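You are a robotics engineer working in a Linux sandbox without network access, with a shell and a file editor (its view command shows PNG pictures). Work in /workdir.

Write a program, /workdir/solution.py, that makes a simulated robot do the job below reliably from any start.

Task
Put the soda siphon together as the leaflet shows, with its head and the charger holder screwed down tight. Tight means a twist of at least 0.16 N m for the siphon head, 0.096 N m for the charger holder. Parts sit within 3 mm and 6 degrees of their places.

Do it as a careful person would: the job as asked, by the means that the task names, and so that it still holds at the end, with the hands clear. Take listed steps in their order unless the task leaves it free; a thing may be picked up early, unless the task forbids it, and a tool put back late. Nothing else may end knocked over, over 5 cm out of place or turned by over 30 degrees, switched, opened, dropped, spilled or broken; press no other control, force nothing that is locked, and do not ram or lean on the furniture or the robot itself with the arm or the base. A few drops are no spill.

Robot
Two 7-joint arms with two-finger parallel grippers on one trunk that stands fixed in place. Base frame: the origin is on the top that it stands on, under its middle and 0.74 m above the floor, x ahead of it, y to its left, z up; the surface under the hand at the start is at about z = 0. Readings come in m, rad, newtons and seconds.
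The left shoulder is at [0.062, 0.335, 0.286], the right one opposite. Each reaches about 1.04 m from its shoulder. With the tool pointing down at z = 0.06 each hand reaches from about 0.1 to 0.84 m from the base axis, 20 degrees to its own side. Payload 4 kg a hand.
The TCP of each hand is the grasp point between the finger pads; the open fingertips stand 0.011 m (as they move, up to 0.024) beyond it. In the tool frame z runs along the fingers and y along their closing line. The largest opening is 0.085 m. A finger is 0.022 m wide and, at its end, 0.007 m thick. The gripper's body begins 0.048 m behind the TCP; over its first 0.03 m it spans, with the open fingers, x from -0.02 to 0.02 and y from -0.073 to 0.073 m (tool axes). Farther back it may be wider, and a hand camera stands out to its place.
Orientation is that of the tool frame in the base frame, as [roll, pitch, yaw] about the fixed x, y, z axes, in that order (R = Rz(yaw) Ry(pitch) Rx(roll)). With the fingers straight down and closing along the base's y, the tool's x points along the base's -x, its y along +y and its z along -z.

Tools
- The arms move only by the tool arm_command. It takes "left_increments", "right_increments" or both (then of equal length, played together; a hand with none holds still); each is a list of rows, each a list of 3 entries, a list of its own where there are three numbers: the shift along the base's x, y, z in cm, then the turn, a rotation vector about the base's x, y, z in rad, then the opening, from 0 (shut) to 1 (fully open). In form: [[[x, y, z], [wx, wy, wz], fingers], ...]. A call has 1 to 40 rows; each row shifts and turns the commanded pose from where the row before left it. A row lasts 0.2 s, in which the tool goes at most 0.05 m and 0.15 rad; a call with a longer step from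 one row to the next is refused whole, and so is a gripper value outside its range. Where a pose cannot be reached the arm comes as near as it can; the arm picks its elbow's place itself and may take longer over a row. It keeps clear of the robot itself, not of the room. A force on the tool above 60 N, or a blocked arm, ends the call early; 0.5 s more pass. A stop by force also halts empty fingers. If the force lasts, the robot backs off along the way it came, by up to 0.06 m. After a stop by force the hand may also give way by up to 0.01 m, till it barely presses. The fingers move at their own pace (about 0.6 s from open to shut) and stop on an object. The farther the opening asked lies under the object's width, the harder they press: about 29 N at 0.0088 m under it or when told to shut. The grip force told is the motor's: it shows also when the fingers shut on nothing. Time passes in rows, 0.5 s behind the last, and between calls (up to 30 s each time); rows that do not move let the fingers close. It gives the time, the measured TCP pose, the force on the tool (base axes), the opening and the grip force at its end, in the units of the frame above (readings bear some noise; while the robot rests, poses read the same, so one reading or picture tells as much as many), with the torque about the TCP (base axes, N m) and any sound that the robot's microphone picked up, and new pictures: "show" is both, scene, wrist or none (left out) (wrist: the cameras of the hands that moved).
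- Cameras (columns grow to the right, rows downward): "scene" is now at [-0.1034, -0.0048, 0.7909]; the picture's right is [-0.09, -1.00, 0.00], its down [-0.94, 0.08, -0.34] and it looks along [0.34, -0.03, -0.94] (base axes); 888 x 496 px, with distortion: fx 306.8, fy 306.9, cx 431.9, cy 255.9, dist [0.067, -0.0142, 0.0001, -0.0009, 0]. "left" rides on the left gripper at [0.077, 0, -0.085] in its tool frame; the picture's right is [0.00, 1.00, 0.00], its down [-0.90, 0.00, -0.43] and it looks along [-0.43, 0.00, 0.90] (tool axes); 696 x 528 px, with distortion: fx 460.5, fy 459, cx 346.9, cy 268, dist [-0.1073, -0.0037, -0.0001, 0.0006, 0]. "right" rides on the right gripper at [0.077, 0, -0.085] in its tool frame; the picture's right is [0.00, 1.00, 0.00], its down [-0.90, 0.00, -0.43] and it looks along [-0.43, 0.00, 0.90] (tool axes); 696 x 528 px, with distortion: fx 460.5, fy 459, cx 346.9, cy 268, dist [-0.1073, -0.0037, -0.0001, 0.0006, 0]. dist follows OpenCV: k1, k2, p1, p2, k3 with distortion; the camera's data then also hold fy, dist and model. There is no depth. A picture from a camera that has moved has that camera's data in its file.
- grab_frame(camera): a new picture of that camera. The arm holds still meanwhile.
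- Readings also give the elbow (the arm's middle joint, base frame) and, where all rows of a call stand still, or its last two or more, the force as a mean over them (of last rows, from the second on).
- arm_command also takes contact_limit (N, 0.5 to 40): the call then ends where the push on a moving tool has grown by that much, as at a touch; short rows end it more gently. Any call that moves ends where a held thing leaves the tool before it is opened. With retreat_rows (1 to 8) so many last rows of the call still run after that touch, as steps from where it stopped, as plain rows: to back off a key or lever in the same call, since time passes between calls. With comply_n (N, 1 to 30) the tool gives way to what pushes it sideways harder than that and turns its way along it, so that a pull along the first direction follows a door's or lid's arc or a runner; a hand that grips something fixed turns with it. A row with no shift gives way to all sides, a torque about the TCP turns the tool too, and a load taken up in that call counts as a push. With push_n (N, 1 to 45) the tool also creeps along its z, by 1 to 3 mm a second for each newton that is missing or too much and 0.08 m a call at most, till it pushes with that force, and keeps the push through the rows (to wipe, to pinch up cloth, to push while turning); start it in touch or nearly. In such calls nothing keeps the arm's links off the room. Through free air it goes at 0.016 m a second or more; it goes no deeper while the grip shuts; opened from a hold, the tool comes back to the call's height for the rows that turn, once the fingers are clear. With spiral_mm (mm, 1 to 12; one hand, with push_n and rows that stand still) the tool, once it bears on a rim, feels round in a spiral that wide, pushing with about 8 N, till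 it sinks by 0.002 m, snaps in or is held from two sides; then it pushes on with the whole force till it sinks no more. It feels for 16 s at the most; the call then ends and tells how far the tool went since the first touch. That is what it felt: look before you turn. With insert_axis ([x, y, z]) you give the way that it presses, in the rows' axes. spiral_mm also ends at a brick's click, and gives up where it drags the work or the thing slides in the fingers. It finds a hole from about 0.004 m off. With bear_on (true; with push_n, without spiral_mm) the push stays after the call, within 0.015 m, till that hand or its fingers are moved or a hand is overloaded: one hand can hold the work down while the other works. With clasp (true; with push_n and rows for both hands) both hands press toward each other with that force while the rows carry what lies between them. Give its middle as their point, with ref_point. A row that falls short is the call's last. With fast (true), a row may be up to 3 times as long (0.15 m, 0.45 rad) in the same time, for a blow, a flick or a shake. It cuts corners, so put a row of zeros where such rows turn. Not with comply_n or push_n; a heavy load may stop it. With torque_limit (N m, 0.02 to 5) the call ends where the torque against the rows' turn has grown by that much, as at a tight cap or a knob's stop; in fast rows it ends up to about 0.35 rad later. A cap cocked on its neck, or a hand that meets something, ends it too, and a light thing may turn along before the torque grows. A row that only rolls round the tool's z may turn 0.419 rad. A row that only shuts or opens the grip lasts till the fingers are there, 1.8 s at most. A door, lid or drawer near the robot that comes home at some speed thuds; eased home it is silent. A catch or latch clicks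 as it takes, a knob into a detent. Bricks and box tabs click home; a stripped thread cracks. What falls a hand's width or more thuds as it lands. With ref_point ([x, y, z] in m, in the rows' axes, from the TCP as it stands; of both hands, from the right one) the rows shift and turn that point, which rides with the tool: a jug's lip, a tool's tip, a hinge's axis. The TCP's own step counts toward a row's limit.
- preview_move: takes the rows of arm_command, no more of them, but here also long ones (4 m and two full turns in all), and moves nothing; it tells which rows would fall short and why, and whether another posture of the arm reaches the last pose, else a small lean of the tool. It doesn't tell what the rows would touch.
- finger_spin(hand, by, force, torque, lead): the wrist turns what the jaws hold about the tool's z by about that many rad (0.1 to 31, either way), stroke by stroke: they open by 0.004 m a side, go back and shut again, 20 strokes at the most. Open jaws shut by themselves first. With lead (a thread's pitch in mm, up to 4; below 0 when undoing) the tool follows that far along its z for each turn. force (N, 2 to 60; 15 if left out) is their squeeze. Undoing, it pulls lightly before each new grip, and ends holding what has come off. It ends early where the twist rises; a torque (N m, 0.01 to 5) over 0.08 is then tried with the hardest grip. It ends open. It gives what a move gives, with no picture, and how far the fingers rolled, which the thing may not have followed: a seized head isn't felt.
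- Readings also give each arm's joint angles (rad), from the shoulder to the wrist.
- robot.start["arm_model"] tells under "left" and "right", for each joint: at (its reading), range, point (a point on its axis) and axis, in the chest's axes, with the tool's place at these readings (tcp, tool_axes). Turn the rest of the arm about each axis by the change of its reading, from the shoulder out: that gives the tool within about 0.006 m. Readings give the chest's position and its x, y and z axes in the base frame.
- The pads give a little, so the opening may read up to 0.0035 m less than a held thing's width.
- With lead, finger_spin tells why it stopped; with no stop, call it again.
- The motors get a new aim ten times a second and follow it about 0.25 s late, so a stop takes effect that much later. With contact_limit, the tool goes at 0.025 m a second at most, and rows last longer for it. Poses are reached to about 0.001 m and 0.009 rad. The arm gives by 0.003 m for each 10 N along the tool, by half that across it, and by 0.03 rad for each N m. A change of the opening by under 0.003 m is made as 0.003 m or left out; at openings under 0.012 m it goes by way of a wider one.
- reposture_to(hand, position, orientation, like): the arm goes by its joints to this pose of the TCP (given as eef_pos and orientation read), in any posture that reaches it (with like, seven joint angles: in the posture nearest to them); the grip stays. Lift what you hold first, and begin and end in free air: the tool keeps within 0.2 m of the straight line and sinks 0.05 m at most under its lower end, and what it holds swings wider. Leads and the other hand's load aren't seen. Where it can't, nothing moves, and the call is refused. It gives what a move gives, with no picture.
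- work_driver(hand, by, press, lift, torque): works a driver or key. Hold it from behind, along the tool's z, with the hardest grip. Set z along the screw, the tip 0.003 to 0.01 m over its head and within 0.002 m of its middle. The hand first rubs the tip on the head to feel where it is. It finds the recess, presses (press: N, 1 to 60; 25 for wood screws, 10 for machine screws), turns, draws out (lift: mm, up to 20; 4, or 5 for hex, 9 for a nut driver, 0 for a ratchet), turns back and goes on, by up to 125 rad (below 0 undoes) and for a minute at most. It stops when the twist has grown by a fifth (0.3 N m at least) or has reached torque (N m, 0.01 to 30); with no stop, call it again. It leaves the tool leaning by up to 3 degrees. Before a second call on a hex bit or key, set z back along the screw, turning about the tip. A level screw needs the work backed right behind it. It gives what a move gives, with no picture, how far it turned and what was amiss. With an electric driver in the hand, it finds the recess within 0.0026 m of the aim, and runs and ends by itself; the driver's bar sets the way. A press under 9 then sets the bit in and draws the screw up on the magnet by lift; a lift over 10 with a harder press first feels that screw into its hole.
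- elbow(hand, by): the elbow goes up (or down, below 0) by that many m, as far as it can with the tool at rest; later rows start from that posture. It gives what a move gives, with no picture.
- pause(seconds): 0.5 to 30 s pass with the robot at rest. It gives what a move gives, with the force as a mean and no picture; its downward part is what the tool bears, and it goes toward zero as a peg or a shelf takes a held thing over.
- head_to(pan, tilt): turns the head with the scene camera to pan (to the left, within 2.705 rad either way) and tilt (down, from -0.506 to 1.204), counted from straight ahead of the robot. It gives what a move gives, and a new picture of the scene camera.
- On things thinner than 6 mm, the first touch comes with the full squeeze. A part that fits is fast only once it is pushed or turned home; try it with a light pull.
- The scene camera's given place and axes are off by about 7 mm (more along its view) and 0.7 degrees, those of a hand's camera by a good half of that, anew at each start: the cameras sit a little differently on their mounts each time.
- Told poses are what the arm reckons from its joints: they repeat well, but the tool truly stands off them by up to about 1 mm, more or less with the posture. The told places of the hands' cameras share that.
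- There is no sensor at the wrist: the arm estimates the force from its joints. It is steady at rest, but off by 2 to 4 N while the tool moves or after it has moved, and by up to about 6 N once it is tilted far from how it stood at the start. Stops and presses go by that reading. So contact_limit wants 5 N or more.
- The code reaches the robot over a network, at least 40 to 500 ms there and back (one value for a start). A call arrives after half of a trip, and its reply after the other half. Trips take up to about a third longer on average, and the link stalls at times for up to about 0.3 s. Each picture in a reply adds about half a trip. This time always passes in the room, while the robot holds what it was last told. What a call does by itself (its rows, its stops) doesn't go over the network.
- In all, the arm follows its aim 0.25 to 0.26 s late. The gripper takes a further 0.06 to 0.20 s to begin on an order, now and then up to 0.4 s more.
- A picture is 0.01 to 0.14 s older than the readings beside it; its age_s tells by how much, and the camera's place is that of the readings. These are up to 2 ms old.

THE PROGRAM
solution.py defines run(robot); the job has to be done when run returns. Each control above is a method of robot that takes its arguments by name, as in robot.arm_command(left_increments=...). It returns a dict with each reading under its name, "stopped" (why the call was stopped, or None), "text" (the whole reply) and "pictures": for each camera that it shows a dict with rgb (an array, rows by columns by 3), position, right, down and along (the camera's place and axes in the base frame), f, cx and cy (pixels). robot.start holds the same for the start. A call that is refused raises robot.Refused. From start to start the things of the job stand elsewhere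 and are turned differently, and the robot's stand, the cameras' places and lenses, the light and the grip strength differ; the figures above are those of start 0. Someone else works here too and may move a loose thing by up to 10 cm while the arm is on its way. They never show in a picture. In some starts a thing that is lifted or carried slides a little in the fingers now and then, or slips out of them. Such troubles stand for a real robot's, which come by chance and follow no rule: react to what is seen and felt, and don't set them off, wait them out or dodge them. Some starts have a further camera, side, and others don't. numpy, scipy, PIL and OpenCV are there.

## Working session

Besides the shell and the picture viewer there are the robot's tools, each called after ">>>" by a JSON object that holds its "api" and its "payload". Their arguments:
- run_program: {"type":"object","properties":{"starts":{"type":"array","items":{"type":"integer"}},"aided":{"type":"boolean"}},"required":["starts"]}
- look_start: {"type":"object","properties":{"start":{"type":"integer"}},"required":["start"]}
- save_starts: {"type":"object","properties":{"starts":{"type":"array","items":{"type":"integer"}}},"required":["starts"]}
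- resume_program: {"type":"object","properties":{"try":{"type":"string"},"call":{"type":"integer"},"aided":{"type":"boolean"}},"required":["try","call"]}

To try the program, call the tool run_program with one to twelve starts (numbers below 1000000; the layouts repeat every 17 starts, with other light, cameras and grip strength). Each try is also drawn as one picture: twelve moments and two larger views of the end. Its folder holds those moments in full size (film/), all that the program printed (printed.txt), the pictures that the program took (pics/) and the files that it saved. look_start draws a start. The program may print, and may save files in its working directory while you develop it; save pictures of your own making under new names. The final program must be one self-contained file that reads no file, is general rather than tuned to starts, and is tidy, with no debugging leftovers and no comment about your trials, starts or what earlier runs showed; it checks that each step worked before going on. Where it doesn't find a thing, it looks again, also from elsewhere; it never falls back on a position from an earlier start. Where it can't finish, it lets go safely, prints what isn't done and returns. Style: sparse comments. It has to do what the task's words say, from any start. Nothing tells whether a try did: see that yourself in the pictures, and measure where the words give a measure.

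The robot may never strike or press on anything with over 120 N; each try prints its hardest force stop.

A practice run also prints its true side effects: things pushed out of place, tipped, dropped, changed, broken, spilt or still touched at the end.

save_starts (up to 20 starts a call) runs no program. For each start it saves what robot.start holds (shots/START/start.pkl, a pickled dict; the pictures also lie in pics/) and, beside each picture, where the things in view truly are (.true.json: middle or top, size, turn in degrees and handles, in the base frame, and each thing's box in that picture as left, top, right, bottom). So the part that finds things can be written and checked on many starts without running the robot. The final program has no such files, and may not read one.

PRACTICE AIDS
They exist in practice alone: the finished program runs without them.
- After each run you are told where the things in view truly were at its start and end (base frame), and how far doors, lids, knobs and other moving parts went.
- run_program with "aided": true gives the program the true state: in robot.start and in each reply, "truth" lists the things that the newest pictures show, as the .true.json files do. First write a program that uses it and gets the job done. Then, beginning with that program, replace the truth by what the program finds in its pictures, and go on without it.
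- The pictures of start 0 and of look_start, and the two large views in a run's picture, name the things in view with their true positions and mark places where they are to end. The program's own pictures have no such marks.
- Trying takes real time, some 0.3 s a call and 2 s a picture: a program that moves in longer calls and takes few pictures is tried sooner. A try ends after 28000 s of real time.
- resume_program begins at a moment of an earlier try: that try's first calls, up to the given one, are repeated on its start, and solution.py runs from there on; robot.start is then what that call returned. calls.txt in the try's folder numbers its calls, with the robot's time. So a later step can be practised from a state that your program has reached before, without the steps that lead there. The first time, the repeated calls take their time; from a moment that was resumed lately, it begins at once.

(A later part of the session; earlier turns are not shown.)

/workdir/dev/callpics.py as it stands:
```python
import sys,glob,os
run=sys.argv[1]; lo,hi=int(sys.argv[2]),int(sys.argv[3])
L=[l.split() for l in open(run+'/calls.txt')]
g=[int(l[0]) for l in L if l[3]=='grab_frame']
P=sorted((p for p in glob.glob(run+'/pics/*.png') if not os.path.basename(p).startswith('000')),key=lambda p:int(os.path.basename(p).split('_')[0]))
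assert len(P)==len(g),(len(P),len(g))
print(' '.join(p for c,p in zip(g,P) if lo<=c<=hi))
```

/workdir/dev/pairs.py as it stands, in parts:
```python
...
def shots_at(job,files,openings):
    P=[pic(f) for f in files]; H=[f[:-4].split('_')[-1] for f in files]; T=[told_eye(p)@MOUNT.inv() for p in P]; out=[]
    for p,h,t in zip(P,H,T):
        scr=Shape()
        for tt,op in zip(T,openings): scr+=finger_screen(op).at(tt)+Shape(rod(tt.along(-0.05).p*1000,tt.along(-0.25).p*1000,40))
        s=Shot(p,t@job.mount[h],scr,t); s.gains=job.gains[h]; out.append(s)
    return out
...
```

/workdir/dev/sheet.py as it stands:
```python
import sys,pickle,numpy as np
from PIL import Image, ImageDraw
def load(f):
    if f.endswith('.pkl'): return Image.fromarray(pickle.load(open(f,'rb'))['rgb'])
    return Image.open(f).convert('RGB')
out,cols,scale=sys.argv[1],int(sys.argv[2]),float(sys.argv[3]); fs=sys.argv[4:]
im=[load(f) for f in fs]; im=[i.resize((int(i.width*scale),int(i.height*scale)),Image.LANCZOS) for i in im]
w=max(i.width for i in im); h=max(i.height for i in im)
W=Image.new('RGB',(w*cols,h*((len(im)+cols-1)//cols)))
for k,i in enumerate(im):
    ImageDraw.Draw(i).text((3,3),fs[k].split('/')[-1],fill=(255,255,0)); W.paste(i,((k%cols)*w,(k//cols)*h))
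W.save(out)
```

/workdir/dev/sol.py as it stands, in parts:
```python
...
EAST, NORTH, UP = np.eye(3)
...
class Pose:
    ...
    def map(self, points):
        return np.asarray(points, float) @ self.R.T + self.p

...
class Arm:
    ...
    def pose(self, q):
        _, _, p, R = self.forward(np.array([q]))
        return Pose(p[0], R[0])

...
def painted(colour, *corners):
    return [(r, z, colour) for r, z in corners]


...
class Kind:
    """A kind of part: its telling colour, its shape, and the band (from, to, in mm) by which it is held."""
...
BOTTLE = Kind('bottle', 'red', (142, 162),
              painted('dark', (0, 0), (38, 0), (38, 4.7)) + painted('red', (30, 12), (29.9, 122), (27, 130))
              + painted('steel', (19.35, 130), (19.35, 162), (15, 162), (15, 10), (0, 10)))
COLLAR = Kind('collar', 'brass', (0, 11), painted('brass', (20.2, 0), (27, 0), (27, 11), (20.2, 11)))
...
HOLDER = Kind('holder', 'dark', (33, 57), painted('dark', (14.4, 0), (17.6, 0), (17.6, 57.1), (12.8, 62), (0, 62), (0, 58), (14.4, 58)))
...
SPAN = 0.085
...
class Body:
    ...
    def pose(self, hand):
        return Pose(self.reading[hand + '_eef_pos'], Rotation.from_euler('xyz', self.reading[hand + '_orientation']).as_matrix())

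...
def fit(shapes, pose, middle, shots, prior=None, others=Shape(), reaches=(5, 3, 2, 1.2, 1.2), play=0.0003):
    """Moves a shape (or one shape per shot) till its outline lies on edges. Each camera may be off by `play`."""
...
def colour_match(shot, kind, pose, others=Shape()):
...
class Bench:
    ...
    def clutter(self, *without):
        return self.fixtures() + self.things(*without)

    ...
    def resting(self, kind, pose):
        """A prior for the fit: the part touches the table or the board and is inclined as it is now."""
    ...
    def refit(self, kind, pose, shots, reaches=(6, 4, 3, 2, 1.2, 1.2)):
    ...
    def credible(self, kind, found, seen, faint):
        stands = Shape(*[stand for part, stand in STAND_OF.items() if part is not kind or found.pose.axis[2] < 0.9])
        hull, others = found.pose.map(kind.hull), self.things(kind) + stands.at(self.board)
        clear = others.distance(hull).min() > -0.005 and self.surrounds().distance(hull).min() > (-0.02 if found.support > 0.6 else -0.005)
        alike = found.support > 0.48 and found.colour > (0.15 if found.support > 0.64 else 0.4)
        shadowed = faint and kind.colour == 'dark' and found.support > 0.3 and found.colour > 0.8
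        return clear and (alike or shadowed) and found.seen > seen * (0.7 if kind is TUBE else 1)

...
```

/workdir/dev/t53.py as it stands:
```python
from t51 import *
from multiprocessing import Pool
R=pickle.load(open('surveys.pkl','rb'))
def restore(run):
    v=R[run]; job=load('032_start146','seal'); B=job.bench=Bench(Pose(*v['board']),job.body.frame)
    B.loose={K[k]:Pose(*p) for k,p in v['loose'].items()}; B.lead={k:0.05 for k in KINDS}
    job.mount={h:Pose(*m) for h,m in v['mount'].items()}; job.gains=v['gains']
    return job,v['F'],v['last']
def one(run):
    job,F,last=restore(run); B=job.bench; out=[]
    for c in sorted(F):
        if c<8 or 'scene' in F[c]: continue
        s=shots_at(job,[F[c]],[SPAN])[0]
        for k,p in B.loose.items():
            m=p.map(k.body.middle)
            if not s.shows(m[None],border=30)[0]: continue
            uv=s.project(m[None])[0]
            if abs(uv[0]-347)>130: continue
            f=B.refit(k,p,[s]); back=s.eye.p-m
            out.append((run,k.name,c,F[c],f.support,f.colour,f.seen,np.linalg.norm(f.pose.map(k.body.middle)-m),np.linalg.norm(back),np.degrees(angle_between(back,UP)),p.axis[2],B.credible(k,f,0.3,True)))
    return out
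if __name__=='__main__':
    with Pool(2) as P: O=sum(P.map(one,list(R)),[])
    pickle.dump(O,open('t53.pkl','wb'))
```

View /tmp/a.png

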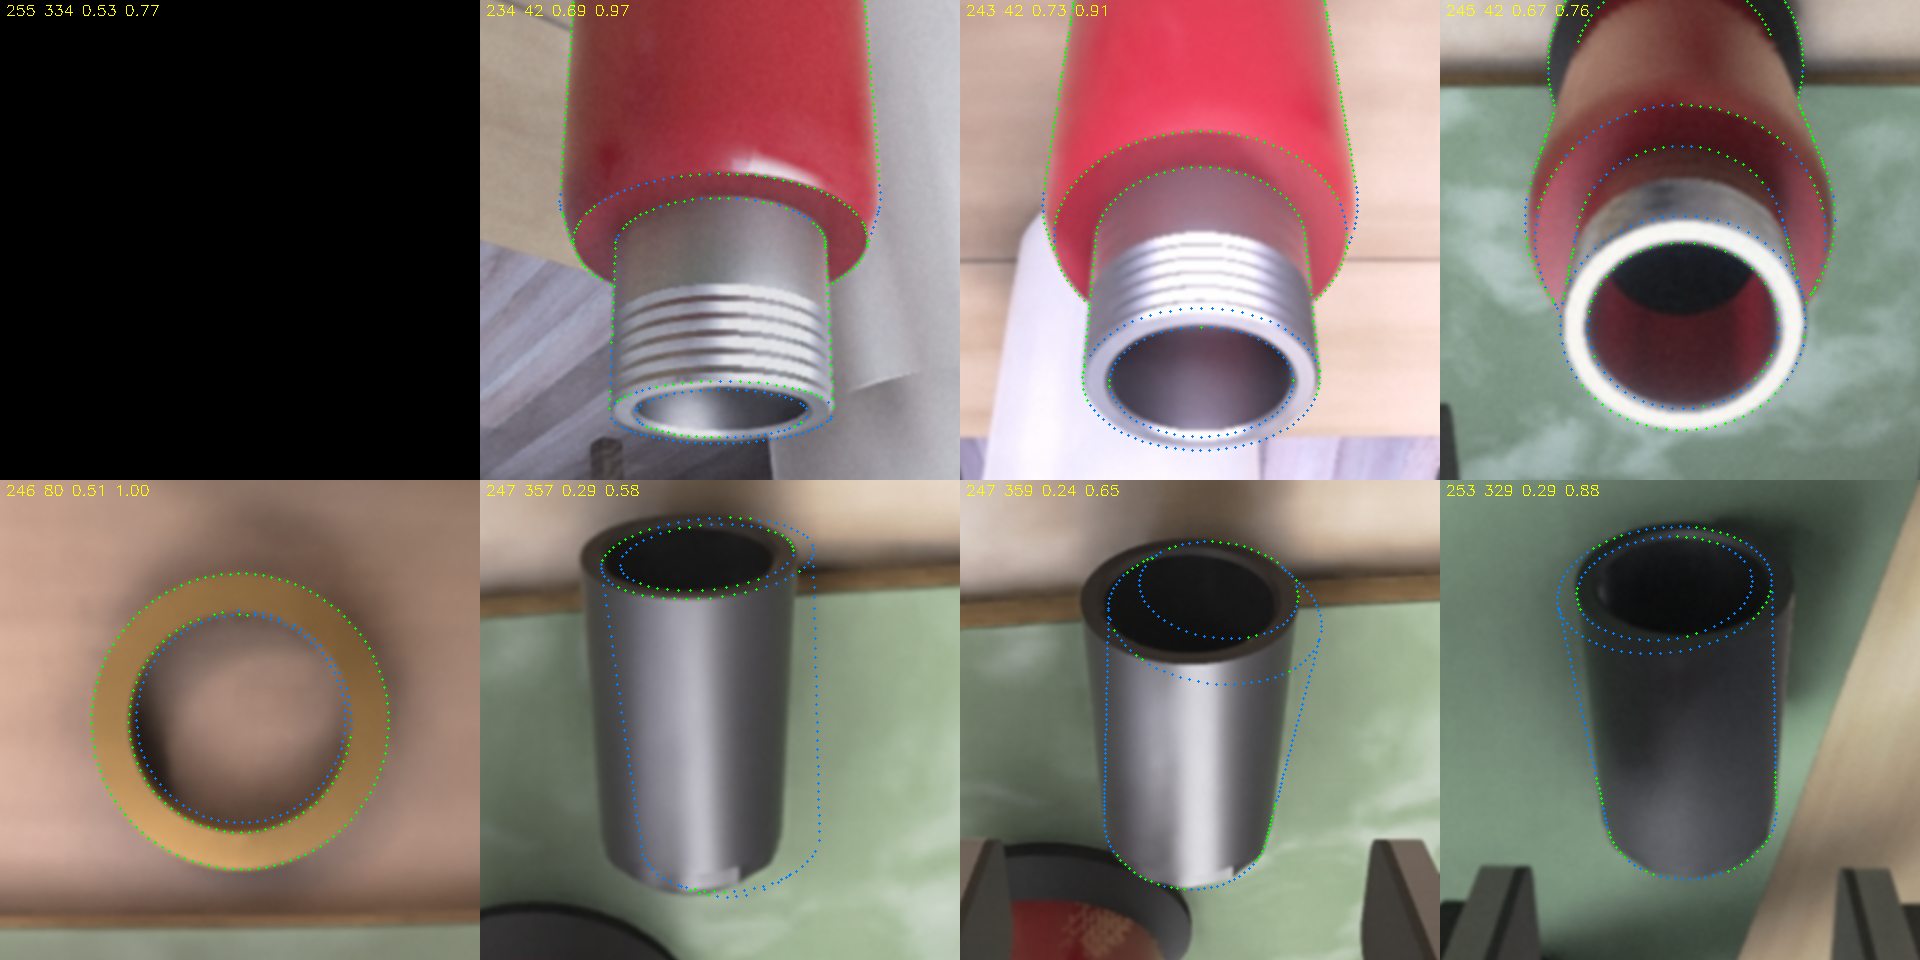

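```bash
cd /workdir/dev && cat > t57.py <<'EOF'
from t53 import *
O=pickle.load(open('t55.pkl','rb'))
cases=[(o[0],o[2]) for o in O if o[1]=='bottle' and o[9]<60]+[('046_start257',c) for c in (44,50,53,56,265,274)]
C=[]
for run,c in cases:
    job,F,_=restore(run); s=shots_at(job,[F[c]],[SPAN])[0]; C.append((job.bench,s,job.bench.refit(BOTTLE,job.bench.loose[BOTTLE],[s]).pose))
def score(shoulder,bore=((15,162),(15,130)),floor=((0,10),)):
    k=Kind('bottle','red',(142,162),painted('dark',(0,0),(38,0),(38,4.7))+painted('red',(30,12),*shoulder)+painted('steel',(19.35,130),(19.35,162),*bore[:1])+painted('dark',*bore[1:],*floor))
    out=[]
    for B,s,p in C:
        oth=B.clutter(BOTTLE); f=fit(k.shape,p,k.body.middle,[s],B.resting(BOTTLE,p),oth,(3,2,1.2,1.2),0.0006)
        out.append((f.support,colour_match(s,k,f.pose,oth),np.linalg.norm(f.pose.map(0.162*UP)-p.map(0.162*UP))))
    a=np.array(out); print(shoulder,bore,'mean %.3f min %.2f over %s colour %.2f/%.2f shift %.2f/%.2f mm'%(a[:,0].mean(),a[:,0].min(),a[-6:,0].round(2),a[:,1].mean(),a[:,1].min(),1000*a[:,2].mean(),1000*a[:,2].max()),flush=True)
score(((29.9,122),(27,130)),((15,162),(15,10)))
score(((29.9,122),(27,130)))
for z in (110,114,118): score(((29.9,z),(27,130)))
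for z,r,w in ((112,29.2,122),(112,28.8,123),(114,29,124),(116,29,124),(110,29.5,118)): score(((29.9,z),(r,w),(27,130)))
for r in (26.4,26.7): score(((29.9,114),(29,123),(r,130)))
EOF
time python3 t57.py
```

```text
((29.9, 122), (27, 130)) ((15, 162), (15, 10)) mean 0.642 min 0.45 over [0.46 0.6  0.45 0.47 0.46 0.47] colour 0.84/0.66 shift 0.50/1.32 mm
((29.9, 122), (27, 130)) ((15, 162), (15, 130)) mean 0.668 min 0.54 over [0.57 0.64 0.54 0.59 0.58 0.58] colour 0.84/0.67 shift 0.54/1.32 mm
((29.9, 110), (27, 130)) ((15, 162), (15, 130)) mean 0.669 min 0.57 over [0.65 0.65 0.63 0.66 0.61 0.62] colour 0.85/0.66 shift 0.43/1.07 mm
((29.9, 114), (27, 130)) ((15, 162), (15, 130)) mean 0.679 min 0.61 over [0.65 0.67 0.64 0.66 0.63 0.63] colour 0.85/0.66 shift 0.42/1.05 mm
((29.9, 118), (27, 130)) ((15, 162), (15, 130)) mean 0.682 min 0.62 over [0.64 0.7  0.62 0.64 0.62 0.62] colour 0.84/0.67 shift 0.47/1.14 mm
((29.9, 112), (29.2, 122), (27, 130)) ((15, 162), (15, 130)) mean 0.686 min 0.61 over [0.65 0.69 0.63 0.66 0.62 0.63] colour 0.85/0.67 shift 0.38/1.05 mm
((29.9, 112), (28.8, 123), (27, 130)) ((15, 162), (15, 130)) mean 0.683 min 0.61 over [0.66 0.69 0.65 0.67 0.62 0.63] colour 0.85/0.67 shift 0.41/1.01 mm
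((29.9, 114), (29, 124), (27, 130)) ((15, 162), (15, 130)) mean 0.688 min 0.62 over [0.65 0.69 0.62 0.65 0.62 0.64] colour 0.85/0.67 shift 0.39/1.08 mm
((29.9, 116), (29, 124), (27, 130)) ((15, 162), (15, 130)) mean 0.688 min 0.61 over [0.64 0.7  0.62 0.65 0.62 0.63] colour 0.85/0.67 shift 0.42/1.10 mm
((29.9, 110), (29.5, 118), (27, 130)) ((15, 162), (15, 130)) mean 0.682 min 0.62 over [0.65 0.69 0.64 0.66 0.62 0.63] colour 0.85/0.67 shift 0.38/1.01 mm
((29.9, 114), (29, 123), (26.4, 130)) ((15, 162), (15, 130)) mean 0.656 min 0.54 over [0.62 0.64 0.59 0.62 0.59 0.58] colour 0.85/0.68 shift 0.41/1.27 mm
((29.9, 114), (29, 123), (26.7, 130)) ((15, 162), (15, 130)) mean 0.673 min 0.57 over [0.63 0.66 0.6  0.63 0.6  0.6 ] colour 0.85/0.68 shift 0.36/0.91 mm
real	0m13.094s
user	0m12.421s
sys	0m0.719s
```

```bash
cd /workdir && python3 dev/sheet.py /tmp/a.png 6 0.45 $(python3 dev/callpics.py runs/046_start259 324 452); sed -n '326,356p' runs/046_start259/calls.txt | tr '\n' ';'; sed -n '1705,1868p;1900,1920p' solution.py
```

```text
326 603.3 s reposture_to;327 604.8 s reposture_to;328 608.1 s reposture_to;329 608.2 s grab_frame;330 609.7 s arm_command;331 609.9 s grab_frame;332 611.0 s arm_command;333 613.0 s arm_command;334 614.3 s arm_command;335 615.3 s arm_command;336 615.5 s grab_frame;337 617.8 s arm_command;338 618.6 s reposture_to;339 621.5 s reposture_to;340 622.7 s arm_command;341 624.2 s arm_command;342 625.2 s reposture_to;343 628.3 s reposture_to;344 629.5 s arm_command;345 629.7 s grab_frame;346 631.9 s reposture_to;347 634.8 s reposture_to;348 634.9 s grab_frame;349 636.4 s arm_command;350 636.5 s grab_frame;351 637.7 s arm_command;352 639.7 s arm_command;353 641.0 s arm_command;354 642.0 s arm_command;355 642.1 s grab_frame;356 646.1 s arm_command;            bench.loose.pop(kind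, None)

    def hold(self, hand, held):
        self.held[hand] = held
        self.body.load[hand] = held.pose.map(held.kind.hull[::max(1, len(held.kind.hull) // 80)])

    def let_go(self, hand):
        """Opens the fingers and draws the hand back. Returns where the part was."""
        body, held = self.body, self.held.pop(hand)
        pose = body.pose(hand) @ held.pose
        body.load[hand] = np.empty((0, 3))
        body.grip(hand, held.grasp.width + min(held.grasp.spare, 0.014))
        body.line(hand, body.aim[hand].along(-0.05), step=0.015)
        return pose

    def check_hold(self, hand, *shots):
        """Measures how the part sits in the fingers, from that hand's picture and any from the side."""
        (kind, grasp, before), tool = self.held[hand], shots[0].tool
        shots, others = [shot.within(tool) for shot in shots], self.bench.things().at(tool.inv())
        shape, middle, grip = self.bench.shape(kind), kind.body.middle, before.unmap(np.zeros(3))[2] * UP
        if kind is SEAL:
            shape = Shape(Squashed(kind.body, min(1, (self.body.opening(hand) + 0.001) / grasp.width)))

        def prior(pose):
            return np.r_[(pose.map(grip) - before.map(grip) * [1, 0, 1]) / [0.002, 0.0003, 0.002],
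                         (pose.axis[1] - round(before.axis[1])) / 0.02, rotvec(pose.R @ before.R.T) / 0.1]
        start = before.shifted(-before.map(grip)[1] * NORTH)
        best = fit(shape, start, middle, shots, prior, others, play=1e-5)
        if best.support < 0.66:
            slides, step = lattice(EAST, UP, 0.015, 0.0007), min(0.04, 0.002 / kind.height)
            tries = [slide_search(shots, shape, start.turned(turn(a * NORTH), np.zeros(3)), middle, slides, others)
                     for a in np.arange(-0.8, 0.81, step)]
            for _, pose in sorted(tries, key=lambda entry: -entry[0])[:4]:
                found = fit(shape, pose, middle, shots, prior, others, play=1e-5)
                best = found if found.support * min(1, found.seen / max(best.seen, 0.1)) > best.support + 0.05 else best
        if best.support > 0.35:
            self.hold(hand, Held(kind, grasp, best.pose))

    def holding_shot(self, hand):
        shot = self.shot(hand)
        if not self.gripping(hand):
            raise Setback(f'the {self.held[hand].kind.name} has left the fingers')
        return shot

    def resting_places(self, hand, dislike):
        """The tool's poses that set a held part down on a free place on the board, with their costs, the best first."""
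        body, (kind, grasp, held), obstacles = self.body, self.held[hand], self.bench.obstacles()
        start, balls = body.aim[hand], body.balls(hand)
        spots = self.bench.board.map(lattice(0.11 * EAST, 0.33 * NORTH, 1, 0.14) + BOARD_TOP * UP)
        crowding = np.maximum(0.13 - obstacles.distance(spots + 0.02 * UP) + kind.body.bound / 2, 0)
        stances = [(0.0, np.eye(3))] if kind not in (TUBE, CHARGER) else []
        if kind is HEAD:
            stances += [(1.0, R) for R in kind.lying]
        elif kind is not BOTTLE and not kind.ring:
            stances += [(1.0, kind.lying[0] @ turn(roll * UP)) for roll in (np.pi / 2, -np.pi / 2)]
        places = []
        for (extra, R), yaw in product(stances, np.arange(12) * np.pi / 6):
            part = Pose([0, 0, -(kind.hull @ R.T)[:, 2].min()], turn(yaw * UP) @ R)
            tool = part.shifted(-part.map(kind.body.middle) * [1, 1, 0]) @ held.inv()
            short = max(0.0003 - clearance(Shape(TABLE), [tool], hand_balls(grasp.width)).min(), 0)
            if tool.axis[2] < 0.1 and short < 0.004:
                costs = 25 * crowding + dislike(spots + 0.2 * part.axis) + 2 * np.linalg.norm(spots + tool.p - start.p, axis=1)
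                costs += extra + 0.4 * np.linalg.norm(rotvec(tool.R @ start.R.T)) + 600 * short
                ends = [(costs[i], tool.shifted(spots[i] + short * UP)) for i in np.argsort(costs)[:25]]
                places += [(cost + self.penalty(hand, end), end) for cost, end in ends
                           if clearance(obstacles, [end], balls).min() > 0.012 and len(body.arm[hand].postures(end))]
        return sorted(places, key=lambda place: place[0])

    def handy(self, kind, pose):
        """Whether a part at this pose could be taken in a grasp that it can be fitted by."""
        options = [grasp for grasp in grasps(kind, pose, (12, 45, 60)) if grasp.placeable]
        plans = [Plan(cost, hand, grasp.way(pose)) for cost, grasp in ranked_grasps(self.bench, kind, options, pose)[:3] for hand in HANDS]
        return self.body.choose(plans, self.bench.room()) is not None

    def handiest(self, hand, places):
        """The first few of the places, with a higher cost for those where the part couldn't be taken up well again."""
        (kind, _, held), rated, good = self.held[hand], [], 0
        for cost, end in places[:150]:
            handy = self.handy(kind, end @ held)
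            rated.append((cost + 10 * (not handy), end))
            if (good := good + handy) == 20:
                break
        return rated

    def carry(self, hand, places):
        """Takes the held part to over one of the places, low and in straight lines if it can. Returns the tool's pose there."""
        bench, body, start = self.bench, self.body, self.body.aim[hand]
        room, obstacles, balls = bench.room(), bench.obstacles(), body.balls(hand)
        ways = [(cost + 10 * lift, lift, end) for cost, end in places for lift in (0.015, 0.06, 0.12, 0.2)]
        swung = [Plan(cost + 4, hand, [end.shifted(lift * UP), end, end.along(-0.05)]) for cost, lift, end in ways
                 if lift > 0.1 and clearance(obstacles, [end.shifted(lift * UP)], balls).min() > 0.012]
        plan = body.choose(swung, room) if self.held[hand].kind is not BOTTLE else None
        for _, lift, end in sorted((way for way in ways if plan is None or way[0] < plan.cost), key=lambda way: way[0]):
            high, over = start.shifted((lift - 0.015) * UP), end.shifted(lift * UP)
            across = [high.toward(over, share) for share in np.linspace(0, 1, 13)]
            gaps = clearance(obstacles, across, balls).min(axis=1)
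            if (gaps[2:] > 0.012).all() and gaps[1] > min(gaps[0], 0.012) - 0.001 and clearance(bench.floor(), across[1:], balls).min() > 0.003:
                if body.follow(hand, [*across, end, end.along(-0.05)], room, start=body.joints(hand))[0] is not None:
                    self.move(hand, high, step=0.015)
                    self.move(hand, over, step=0.015)
                    return end
        if plan is None:
            raise Setback(f'no place to put the {self.held[hand].kind.name} down')
        self.swing_load(plan)
        return plan.way[1]

    def swing_load(self, plan):
        aim, obstacles, balls = self.body.aim[plan.hand], self.bench.obstacles(), self.body.balls(plan.hand)

        def leeway(end):
            return min(clearance(obstacles, [aim.toward(end, share) for share in (0.3, 0.6, 1)], balls).min(), 0.005)
        if (aim @ self.held[plan.hand].pose).p[2] < 0.08:
            lifts = aim.along(-0.04).shifted(0.06 * UP), aim.shifted(0.09 * UP), aim.along(-0.08)
            self.move(plan.hand, max(lifts, key=leeway), step=0.02)
        self.go(plan)

    def carry_to_stand(self, hand):
        """Takes the held part to over the stand that it came from. Returns the tool's pose for it in there."""
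        kind, _, held = self.held[hand]
        ends = [self.stood[kind] @ Pose(np.zeros(3), turn(spin * UP)) @ held.inv() for spin in np.arange(8) * np.pi / 4]
        plan = self.body.choose([Plan(0, hand, [end.shifted(0.085 * UP), end]) for end in ends], self.bench.room())
        if plan is None:
            raise Setback(f'no way to the stand of the {kind.name}')
        self.swing_load(plan)
        return plan.way[1]

    def put_down(self, hand, dislike=lambda wrists: 12 * np.abs(wrists[:, 0] - 0.37)):
        """Puts the held part where it is handy: `dislike` rates where the wrist would be that takes it again."""
        body, (kind, _, held) = self.body, self.held[hand]
        if kind in self.stood and -held.axis[2] > 0.85:
            part = self.carry_to_stand(hand) @ held
        else:
            places = self.resting_places(hand, dislike)
            part = self.carry(hand, places if kind in (BOTTLE, TUBE) else self.handiest(hand, places)) @ held
        self.check_hold(hand, self.holding_shot(hand))
        end = part @ self.held[hand].pose.inv()
        self.move(hand, end.shifted((body.aim[hand].p - end.p) * UP))
        self.move(hand, end.shifted(0.008 * UP), step=0.005, contact_limit=8)
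        body.line(hand, end.shifted(-0.001 * UP), step=0.0015, contact_limit=6)
        self.let_go(hand)
        self.bench.loose[kind] = part
        self.failed.append((hand, end))
        body.line(hand, body.aim[hand].shifted(0.06 * UP))
        self.look_at(kind, hand, [])


# ---------------------------------------------------------------- the job

# What each part goes onto, and heights of its lower end over the bottle's foot: where it first meets something,
# where it enters its fit, where it comes to rest, and where it is screwed down to; then its pitch and twist.
Place = namedtuple('Place', 'onto top rim rest tight pitch twist', defaults=(None, None, None))
PLACES = {
    COLLAR: Place(BOTTLE, 0.162, 0.162, 0.13),
    SLEEVE: Place(BOTTLE, 0.162, 0.162, 0.12),
    TUBE: Place(SLEEVE, 0.17, 0.17, 0.016),
    SEAL: Place(TUBE, 0.18, 0.18, 0.17),
    HEAD: Place(BOTTLE, 0.18, 0.162, 0.155, 0.146, 0.003, 0.16),
    CHARGER: Place(HEAD, 0.224, 0.224, 0.198),
    HOLDER: Place(HEAD, 0.263, 0.224, 0.217, 0.208, 0.002, 0.096),
}
SPIN_TWIST = 0.2
WORK_SPOT = np.array([0.31, 0.0])
BEARABLE = 1.1

        self.bearable = max(BEARABLE, self.awkwardness(bench.loose[BOTTLE].p) + 0.3)

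    def bring(self, kind, hand):
        """Carries a part over the bottle. Returns the plan, or None if it can't be fitted as it is held."""
        bench, body, place, (_, grasp, held) = self.bench, self.body, PLACES[kind], self.held[hand]
        self.tries[grasp] += 1
        lean = np.arctan2(-held.axis[0], -held.axis[2])
        if self.tries[grasp] % 4 == 0 or not (grasp.proper and grasp.placeable and -0.6 < lean < 1.2):
            return None
        bottle, room, plans = bench.loose[BOTTLE], bench.room(), []
        for spin in np.arange(16) * np.pi / 8:
            way = [bottle @ Pose(z * UP, turn(spin * UP)) @ held.inv() for z in (place.top + 0.035, place.rim, place.rest)]
            way.append(way[-1].along(-0.05))
            if clearance(room, way, hand_balls(grasp.width + 0.006)).min() > -0.001 and way[0].axis[2] < 0.05:
                plans.append(Plan(self.penalty(hand, way[0]), hand, way))
        plan = body.choose(plans, room)
        if plan:
            self.swing_load(plan)
        return plan

    def watch(self, hand, point, way=()):
```

View /tmp/a.png

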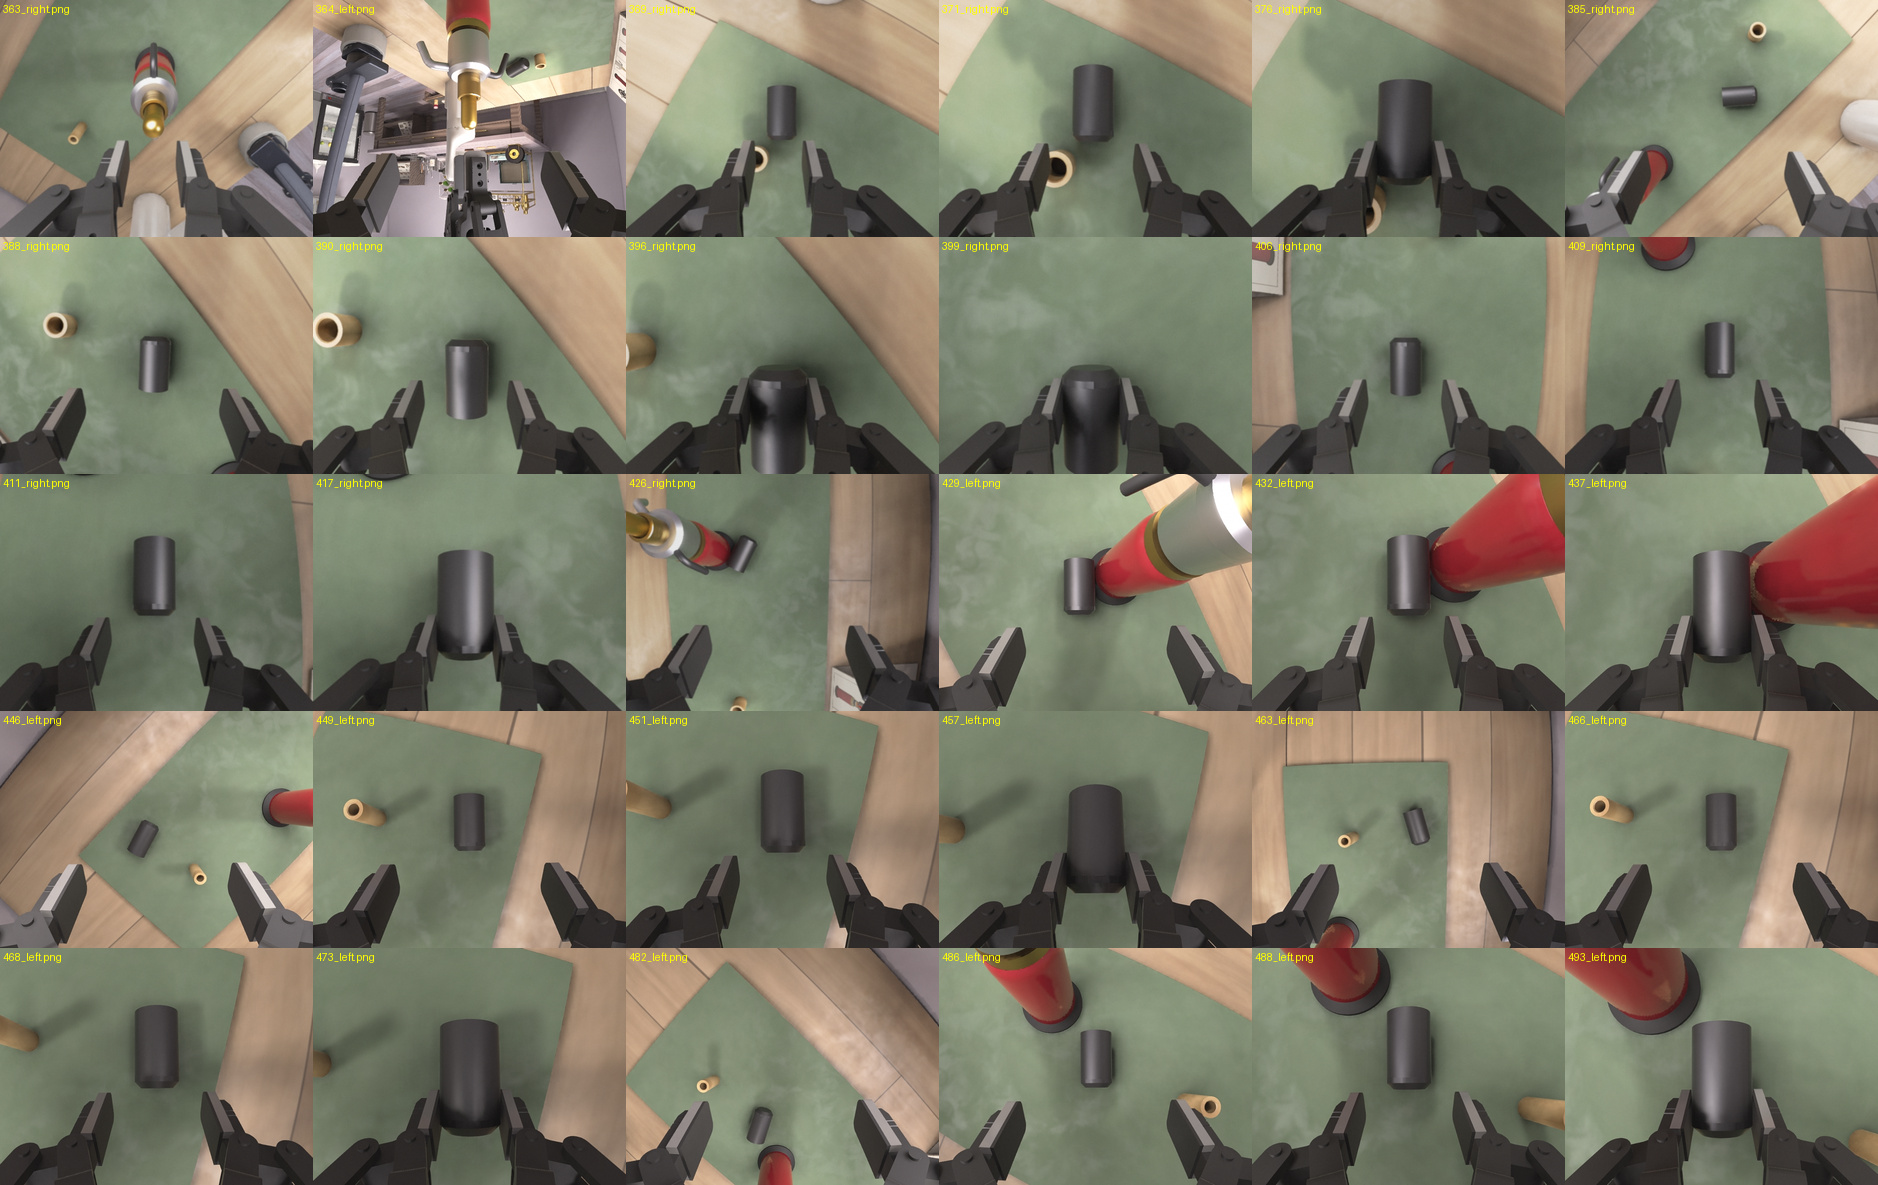

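```bash
cd /workdir && python3 - <<'EOF'
import re
def sub(path,a,b):
    s=open(path).read(); assert s.count(a)==1,(path,a); open(path,'w').write(s.replace(a,b))
sub('src/30_shapes.py',"""painted('red', (30, 12), (29.9, 122), (27, 130))
              + painted('steel', (19.35, 130), (19.35, 162), (15, 162), (15, 10), (0, 10)))""",
"""painted('red', (30, 12), (29.9, 114), (29, 124), (27, 130))
              + painted('steel', (19.35, 130), (19.35, 162), (15, 162)) + painted('dark', (15, 130), (0, 10)))""")
sub('src/60_find.py',"""shadowed = faint and kind.colour == 'dark' and found.support > 0.3 and found.colour > 0.8""",
"""shadowed = faint and found.colour > 0.8 and found.support > {HOLDER: 0.3, COLLAR: 0.4}.get(kind, np.inf)""")
EOF
cat src/*.py > dev/sol.py; diff dev/sol.py dev/final_v10.py; cd dev && python3 t55.py && python3 t50.py 046_start257 | grep -v cand
```

```text
392,393c392,393
<               painted('dark', (0, 0), (38, 0), (38, 4.7)) + painted('red', (30, 12), (29.9, 114), (29, 124), (27, 130))
<               + painted('steel', (19.35, 130), (19.35, 162), (15, 162)) + painted('dark', (15, 130), (0, 10)))
---
>               painted('dark', (0, 0), (38, 0), (38, 4.7)) + painted('red', (30, 12), (29.9, 122), (27, 130))
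>               + painted('steel', (19.35, 130), (19.35, 162), (15, 162), (15, 10), (0, 10)))
1235c1235
<         shadowed = faint and found.colour > 0.8 and found.support > {HOLDER: 0.3, COLLAR: 0.4}.get(kind, np.inf)
---
>         shadowed = faint and kind.colour == 'dark' and found.support > 0.3 and found.colour > 0.8
bottle 28 [0.53 0.62 0.64 0.67 0.69] colour [0.67 0.7  0.76] not credible 0
     046_start255 334 375_left.png sup 0.53 col 0.78 seen 0.54 moved 0.001 dist 0.19 slant 83 az 1.00 True
     046_start257 282 322_left.png sup 0.62 col 0.99 seen 1.00 moved 0.001 dist 0.24 slant 2 az 1.00 True
     046_start255 332 373_left.png sup 0.64 col 0.83 seen 0.61 moved 0.001 dist 0.23 slant 71 az 1.00 True
     046_start257 280 320_left.png sup 0.65 col 0.96 seen 1.00 moved 0.001 dist 0.31 slant 1 az 1.00 True
collar 48 [0.51 0.6  0.64 0.72 0.76] colour [0.52 0.61 0.71] not credible 0
     045_start246 80 096_left.png sup 0.51 col 1.00 seen 1.00 moved 0.001 dist 0.17 slant 3 az 1.00 True
     045_start241 42 051_right.png sup 0.58 col 0.67 seen 1.00 moved 0.002 dist 0.17 slant 28 az 1.00 True
     045_start246 78 094_left.png sup 0.59 col 1.00 seen 1.00 moved 0.001 dist 0.24 slant 2 az 1.00 True
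     045_start232 57 070_right.png sup 0.63 col 0.94 seen 1.00 moved 0.001 dist 0.17 slant 50 az 0.98 True
sleeve 40 [0.53 0.59 0.59 0.64 0.69] colour [0.45 0.51 0.76] not credible 0
     046_start260 103 125_right.png sup 0.53 col 0.88 seen 1.00 moved 0.002 dist 0.18 slant 54 az 1.00 True
     045_start243 102 122_right.png sup 0.56 col 0.90 seen 1.00 moved 0.002 dist 0.18 slant 53 az 1.00 True
     045_start234 136 161_left.png sup 0.59 col 0.85 seen 1.00 moved 0.001 dist 0.17 slant 61 az 1.00 True
     046_start260 101 123_right.png sup 0.59 col 0.84 seen 1.00 moved 0.002 dist 0.23 slant 39 az 1.00 True
tube 48 [0.57 0.63 0.65 0.69 0.74] colour [0.69 0.77 0.82] not credible 0
     046_start255 133 158_left.png sup 0.57 col 0.84 seen 0.88 moved 0.001 dist 0.31 slant 13 az 1.00 True
     046_start258 130 154_left.png sup 0.60 col 0.82 seen 0.88 moved 0.001 dist 0.31 slant 14 az 1.00 True
     045_start246 155 179_left.png sup 0.62 col 0.83 seen 0.90 moved 0.000 dist 0.31 slant 14 az 1.00 True
     046_start256 122 144_left.png sup 0.64 col 0.82 seen 0.88 moved 0.001 dist 0.31 slant 14 az 1.00 True
seal 42 [0.65 0.68 0.71 0.74 0.77] colour [0.92 0.98 1.  ] not credible 1
     046_start253 159 185_left.png sup 0.65 col 0.99 seen 1.00 moved 0.000 dist 0.17 slant 69 az 1.00 True
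     045_start240 192 222_left.png sup 0.66 col 1.00 seen 1.00 moved 0.001 dist 0.16 slant 51 az 0.94 True
     046_start256 161 188_left.png sup 0.68 col 1.00 seen 1.00 moved 0.001 dist 0.17 slant 28 az 0.91 True
     045_start240 190 220_left.png sup 0.70 col 1.00 seen 1.00 moved 0.001 dist 0.22 slant 36 az 0.94 True
head 48 [0.54 0.55 0.57 0.59 0.62] colour [0.73 0.77 0.87] not credible 0
     045_start242 213 244_left.png sup 0.54 col 0.96 seen 1.00 moved 0.001 dist 0.25 slant 24 az 0.00 True
     045_start242 215 246_left.png sup 0.55 col 0.98 seen 1.00 moved 0.001 dist 0.18 slant 33 az 0.00 True
     045_start245 231 260_right.png sup 0.55 col 0.94 seen 1.00 moved 0.001 dist 0.17 slant 19 az -0.00 True
     045_start243 223 254_left.png sup 0.55 col 0.91 seen 1.00 moved 0.001 dist 0.17 slant 19 az 0.01 True
charger 48 [0.76 0.79 0.81 0.88 0.94] colour [0.86 0.89 0.92] not credible 0
     046_start259 293 331_right.png sup 0.76 col 0.92 seen 1.00 moved 0.001 dist 0.19 slant 25 az 1.00 True
     046_start260 306 348_right.png sup 0.77 col 0.91 seen 1.00 moved 0.001 dist 0.25 slant 18 az 1.00 True
     045_start244 296 337_right.png sup 0.78 col 0.94 seen 1.00 moved 0.001 dist 0.25 slant 18 az 1.00 True
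     046_start259 291 329_right.png sup 0.80 col 0.86 seen 1.00 moved 0.001 dist 0.26 slant 18 az 1.00 True
holder 46 [0.24 0.35 0.55 0.62 0.67] colour [0.58 0.6  0.73] not credible 3
     045_start247 359 398_right.png sup 0.24 col 0.65 seen 1.00 moved 0.004 dist 0.16 slant 45 az -0.01 False
     045_start247 357 396_right.png sup 0.29 col 0.58 seen 1.00 moved 0.001 dist 0.21 slant 31 az -0.01 False
     046_start253 329 371_right.png sup 0.29 col 0.88 seen 1.00 moved 0.005 dist 0.17 slant 49 az -0.01 False
     045_start244 341 384_right.png sup 0.52 col 0.98 seen 1.00 moved 0.001 dist 0.16 slant 44 az -0.00 True
left 0.6850105952149408 [ 0.075  0.005 -0.083] [ 0.229 -0.111  0.086]
right 0.726271075771238 [ 0.079 -0.    -0.09 ] [ 0.17  -0.452 -0.431]
[ 0.357 -0.079 -0.   ] {'left': array([0.971, 1.   , 1.005], dtype=float32), 'right': array([0.969, 1.   , 1.008], dtype=float32)}
{'bottle': ([0.124, -0.188, 0.081], [0.005, 0.001, 1.0]), 'head': ([0.289, -0.299, 0.035], [0.393, -0.92, 0.0]), 'tube': ([0.337, 0.181, 0.091], [-0.006, 0.001, 1.0]), 'seal': ([0.187, 0.14, 0.011], [-0.332, 0.001, 0.943]), 'charger': ([0.311, -0.389, 0.042], [-0.001, 0.002, 1.0]), 'collar': ([0.287, 0.065, 0.015], [-0.001, 0.003, 1.0]), 'sleeve': ([0.302, 0.279, 0.034], [-0.002, 0.001, 1.0]), 'holder': ([0.165, -0.088, 0.019], [-0.319, -0.948, -0.013])}
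44 054_right.png refit sup 0.65 col 1.00 seen 1.00 p [ 0.125 -0.188  0.   ] ax [0.002 0.    1.   ]
47 058_right.png refit sup 0.00 col 0.00 seen 0.00 p [ 0.124 -0.188  0.   ] ax [0.005 0.001 1.   ]
50 062_right.png refit sup 0.69 col 0.80 seen 1.00 p [ 0.125 -0.187  0.   ] ax [0.004 0.001 1.   ]
53 066_right.png refit sup 0.62 col 0.94 seen 1.00 p [ 0.125 -0.187  0.   ] ax [0.002 0.    1.   ]
56 069_right.png refit sup 0.65 col 1.00 seen 1.00 p [ 0.125 -0.187  0.   ] ax [ 0.002 -0.     1.   ]
59 073_right.png refit sup 0.72 col 0.82 seen 1.00 p [ 0.125 -0.188  0.   ] ax [0.003 0.002 1.   ]
62 077_right.png refit sup 0.83 col 0.96 seen 0.33 p [ 0.124 -0.187  0.   ] ax [-0.001 -0.     1.   ]
262 /301_left.png refit sup 0.00 col 0.00 seen 0.00 p [ 0.124 -0.188  0.   ] ax [0.005 0.001 1.   ]
265 /304_left.png refit sup 0.62 col 0.93 seen 1.00 p [ 0.125 -0.187  0.   ] ax [0.001 0.    1.   ]
268 /307_left.png refit sup 0.69 col 0.89 seen 1.00 p [ 0.125 -0.188  0.   ] ax [0.001 0.002 1.   ]
271 /310_left.png refit sup 0.63 col 0.96 seen 1.00 p [ 0.125 -0.188  0.   ] ax [0.    0.001 1.   ]
274 /313_left.png refit sup 0.63 col 0.96 seen 1.00 p [ 0.125 -0.188  0.   ] ax [-0.     0.001  1.   ]
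277 /316_left.png refit sup 0.67 col 0.86 seen 1.00 p [ 0.125 -0.188  0.   ] ax [0.001 0.002 1.   ]
280 /320_left.png refit sup 0.65 col 0.96 seen 1.00 p [ 0.125 -0.188  0.   ] ax [-0.     0.001  1.   ]
282 /322_left.png refit sup 0.62 col 0.99 seen 1.00 p [ 0.125 -0.187  0.001] ax [ 0.001 -0.001  1.   ]
```

```bash
cd /workdir && cat src/*.py > solution.py && cp solution.py dev/final_v11.py && cp -r src src_v11 && python3 -c "import ast;ast.parse(open('solution.py').read())"
```

```text
(no output)
```

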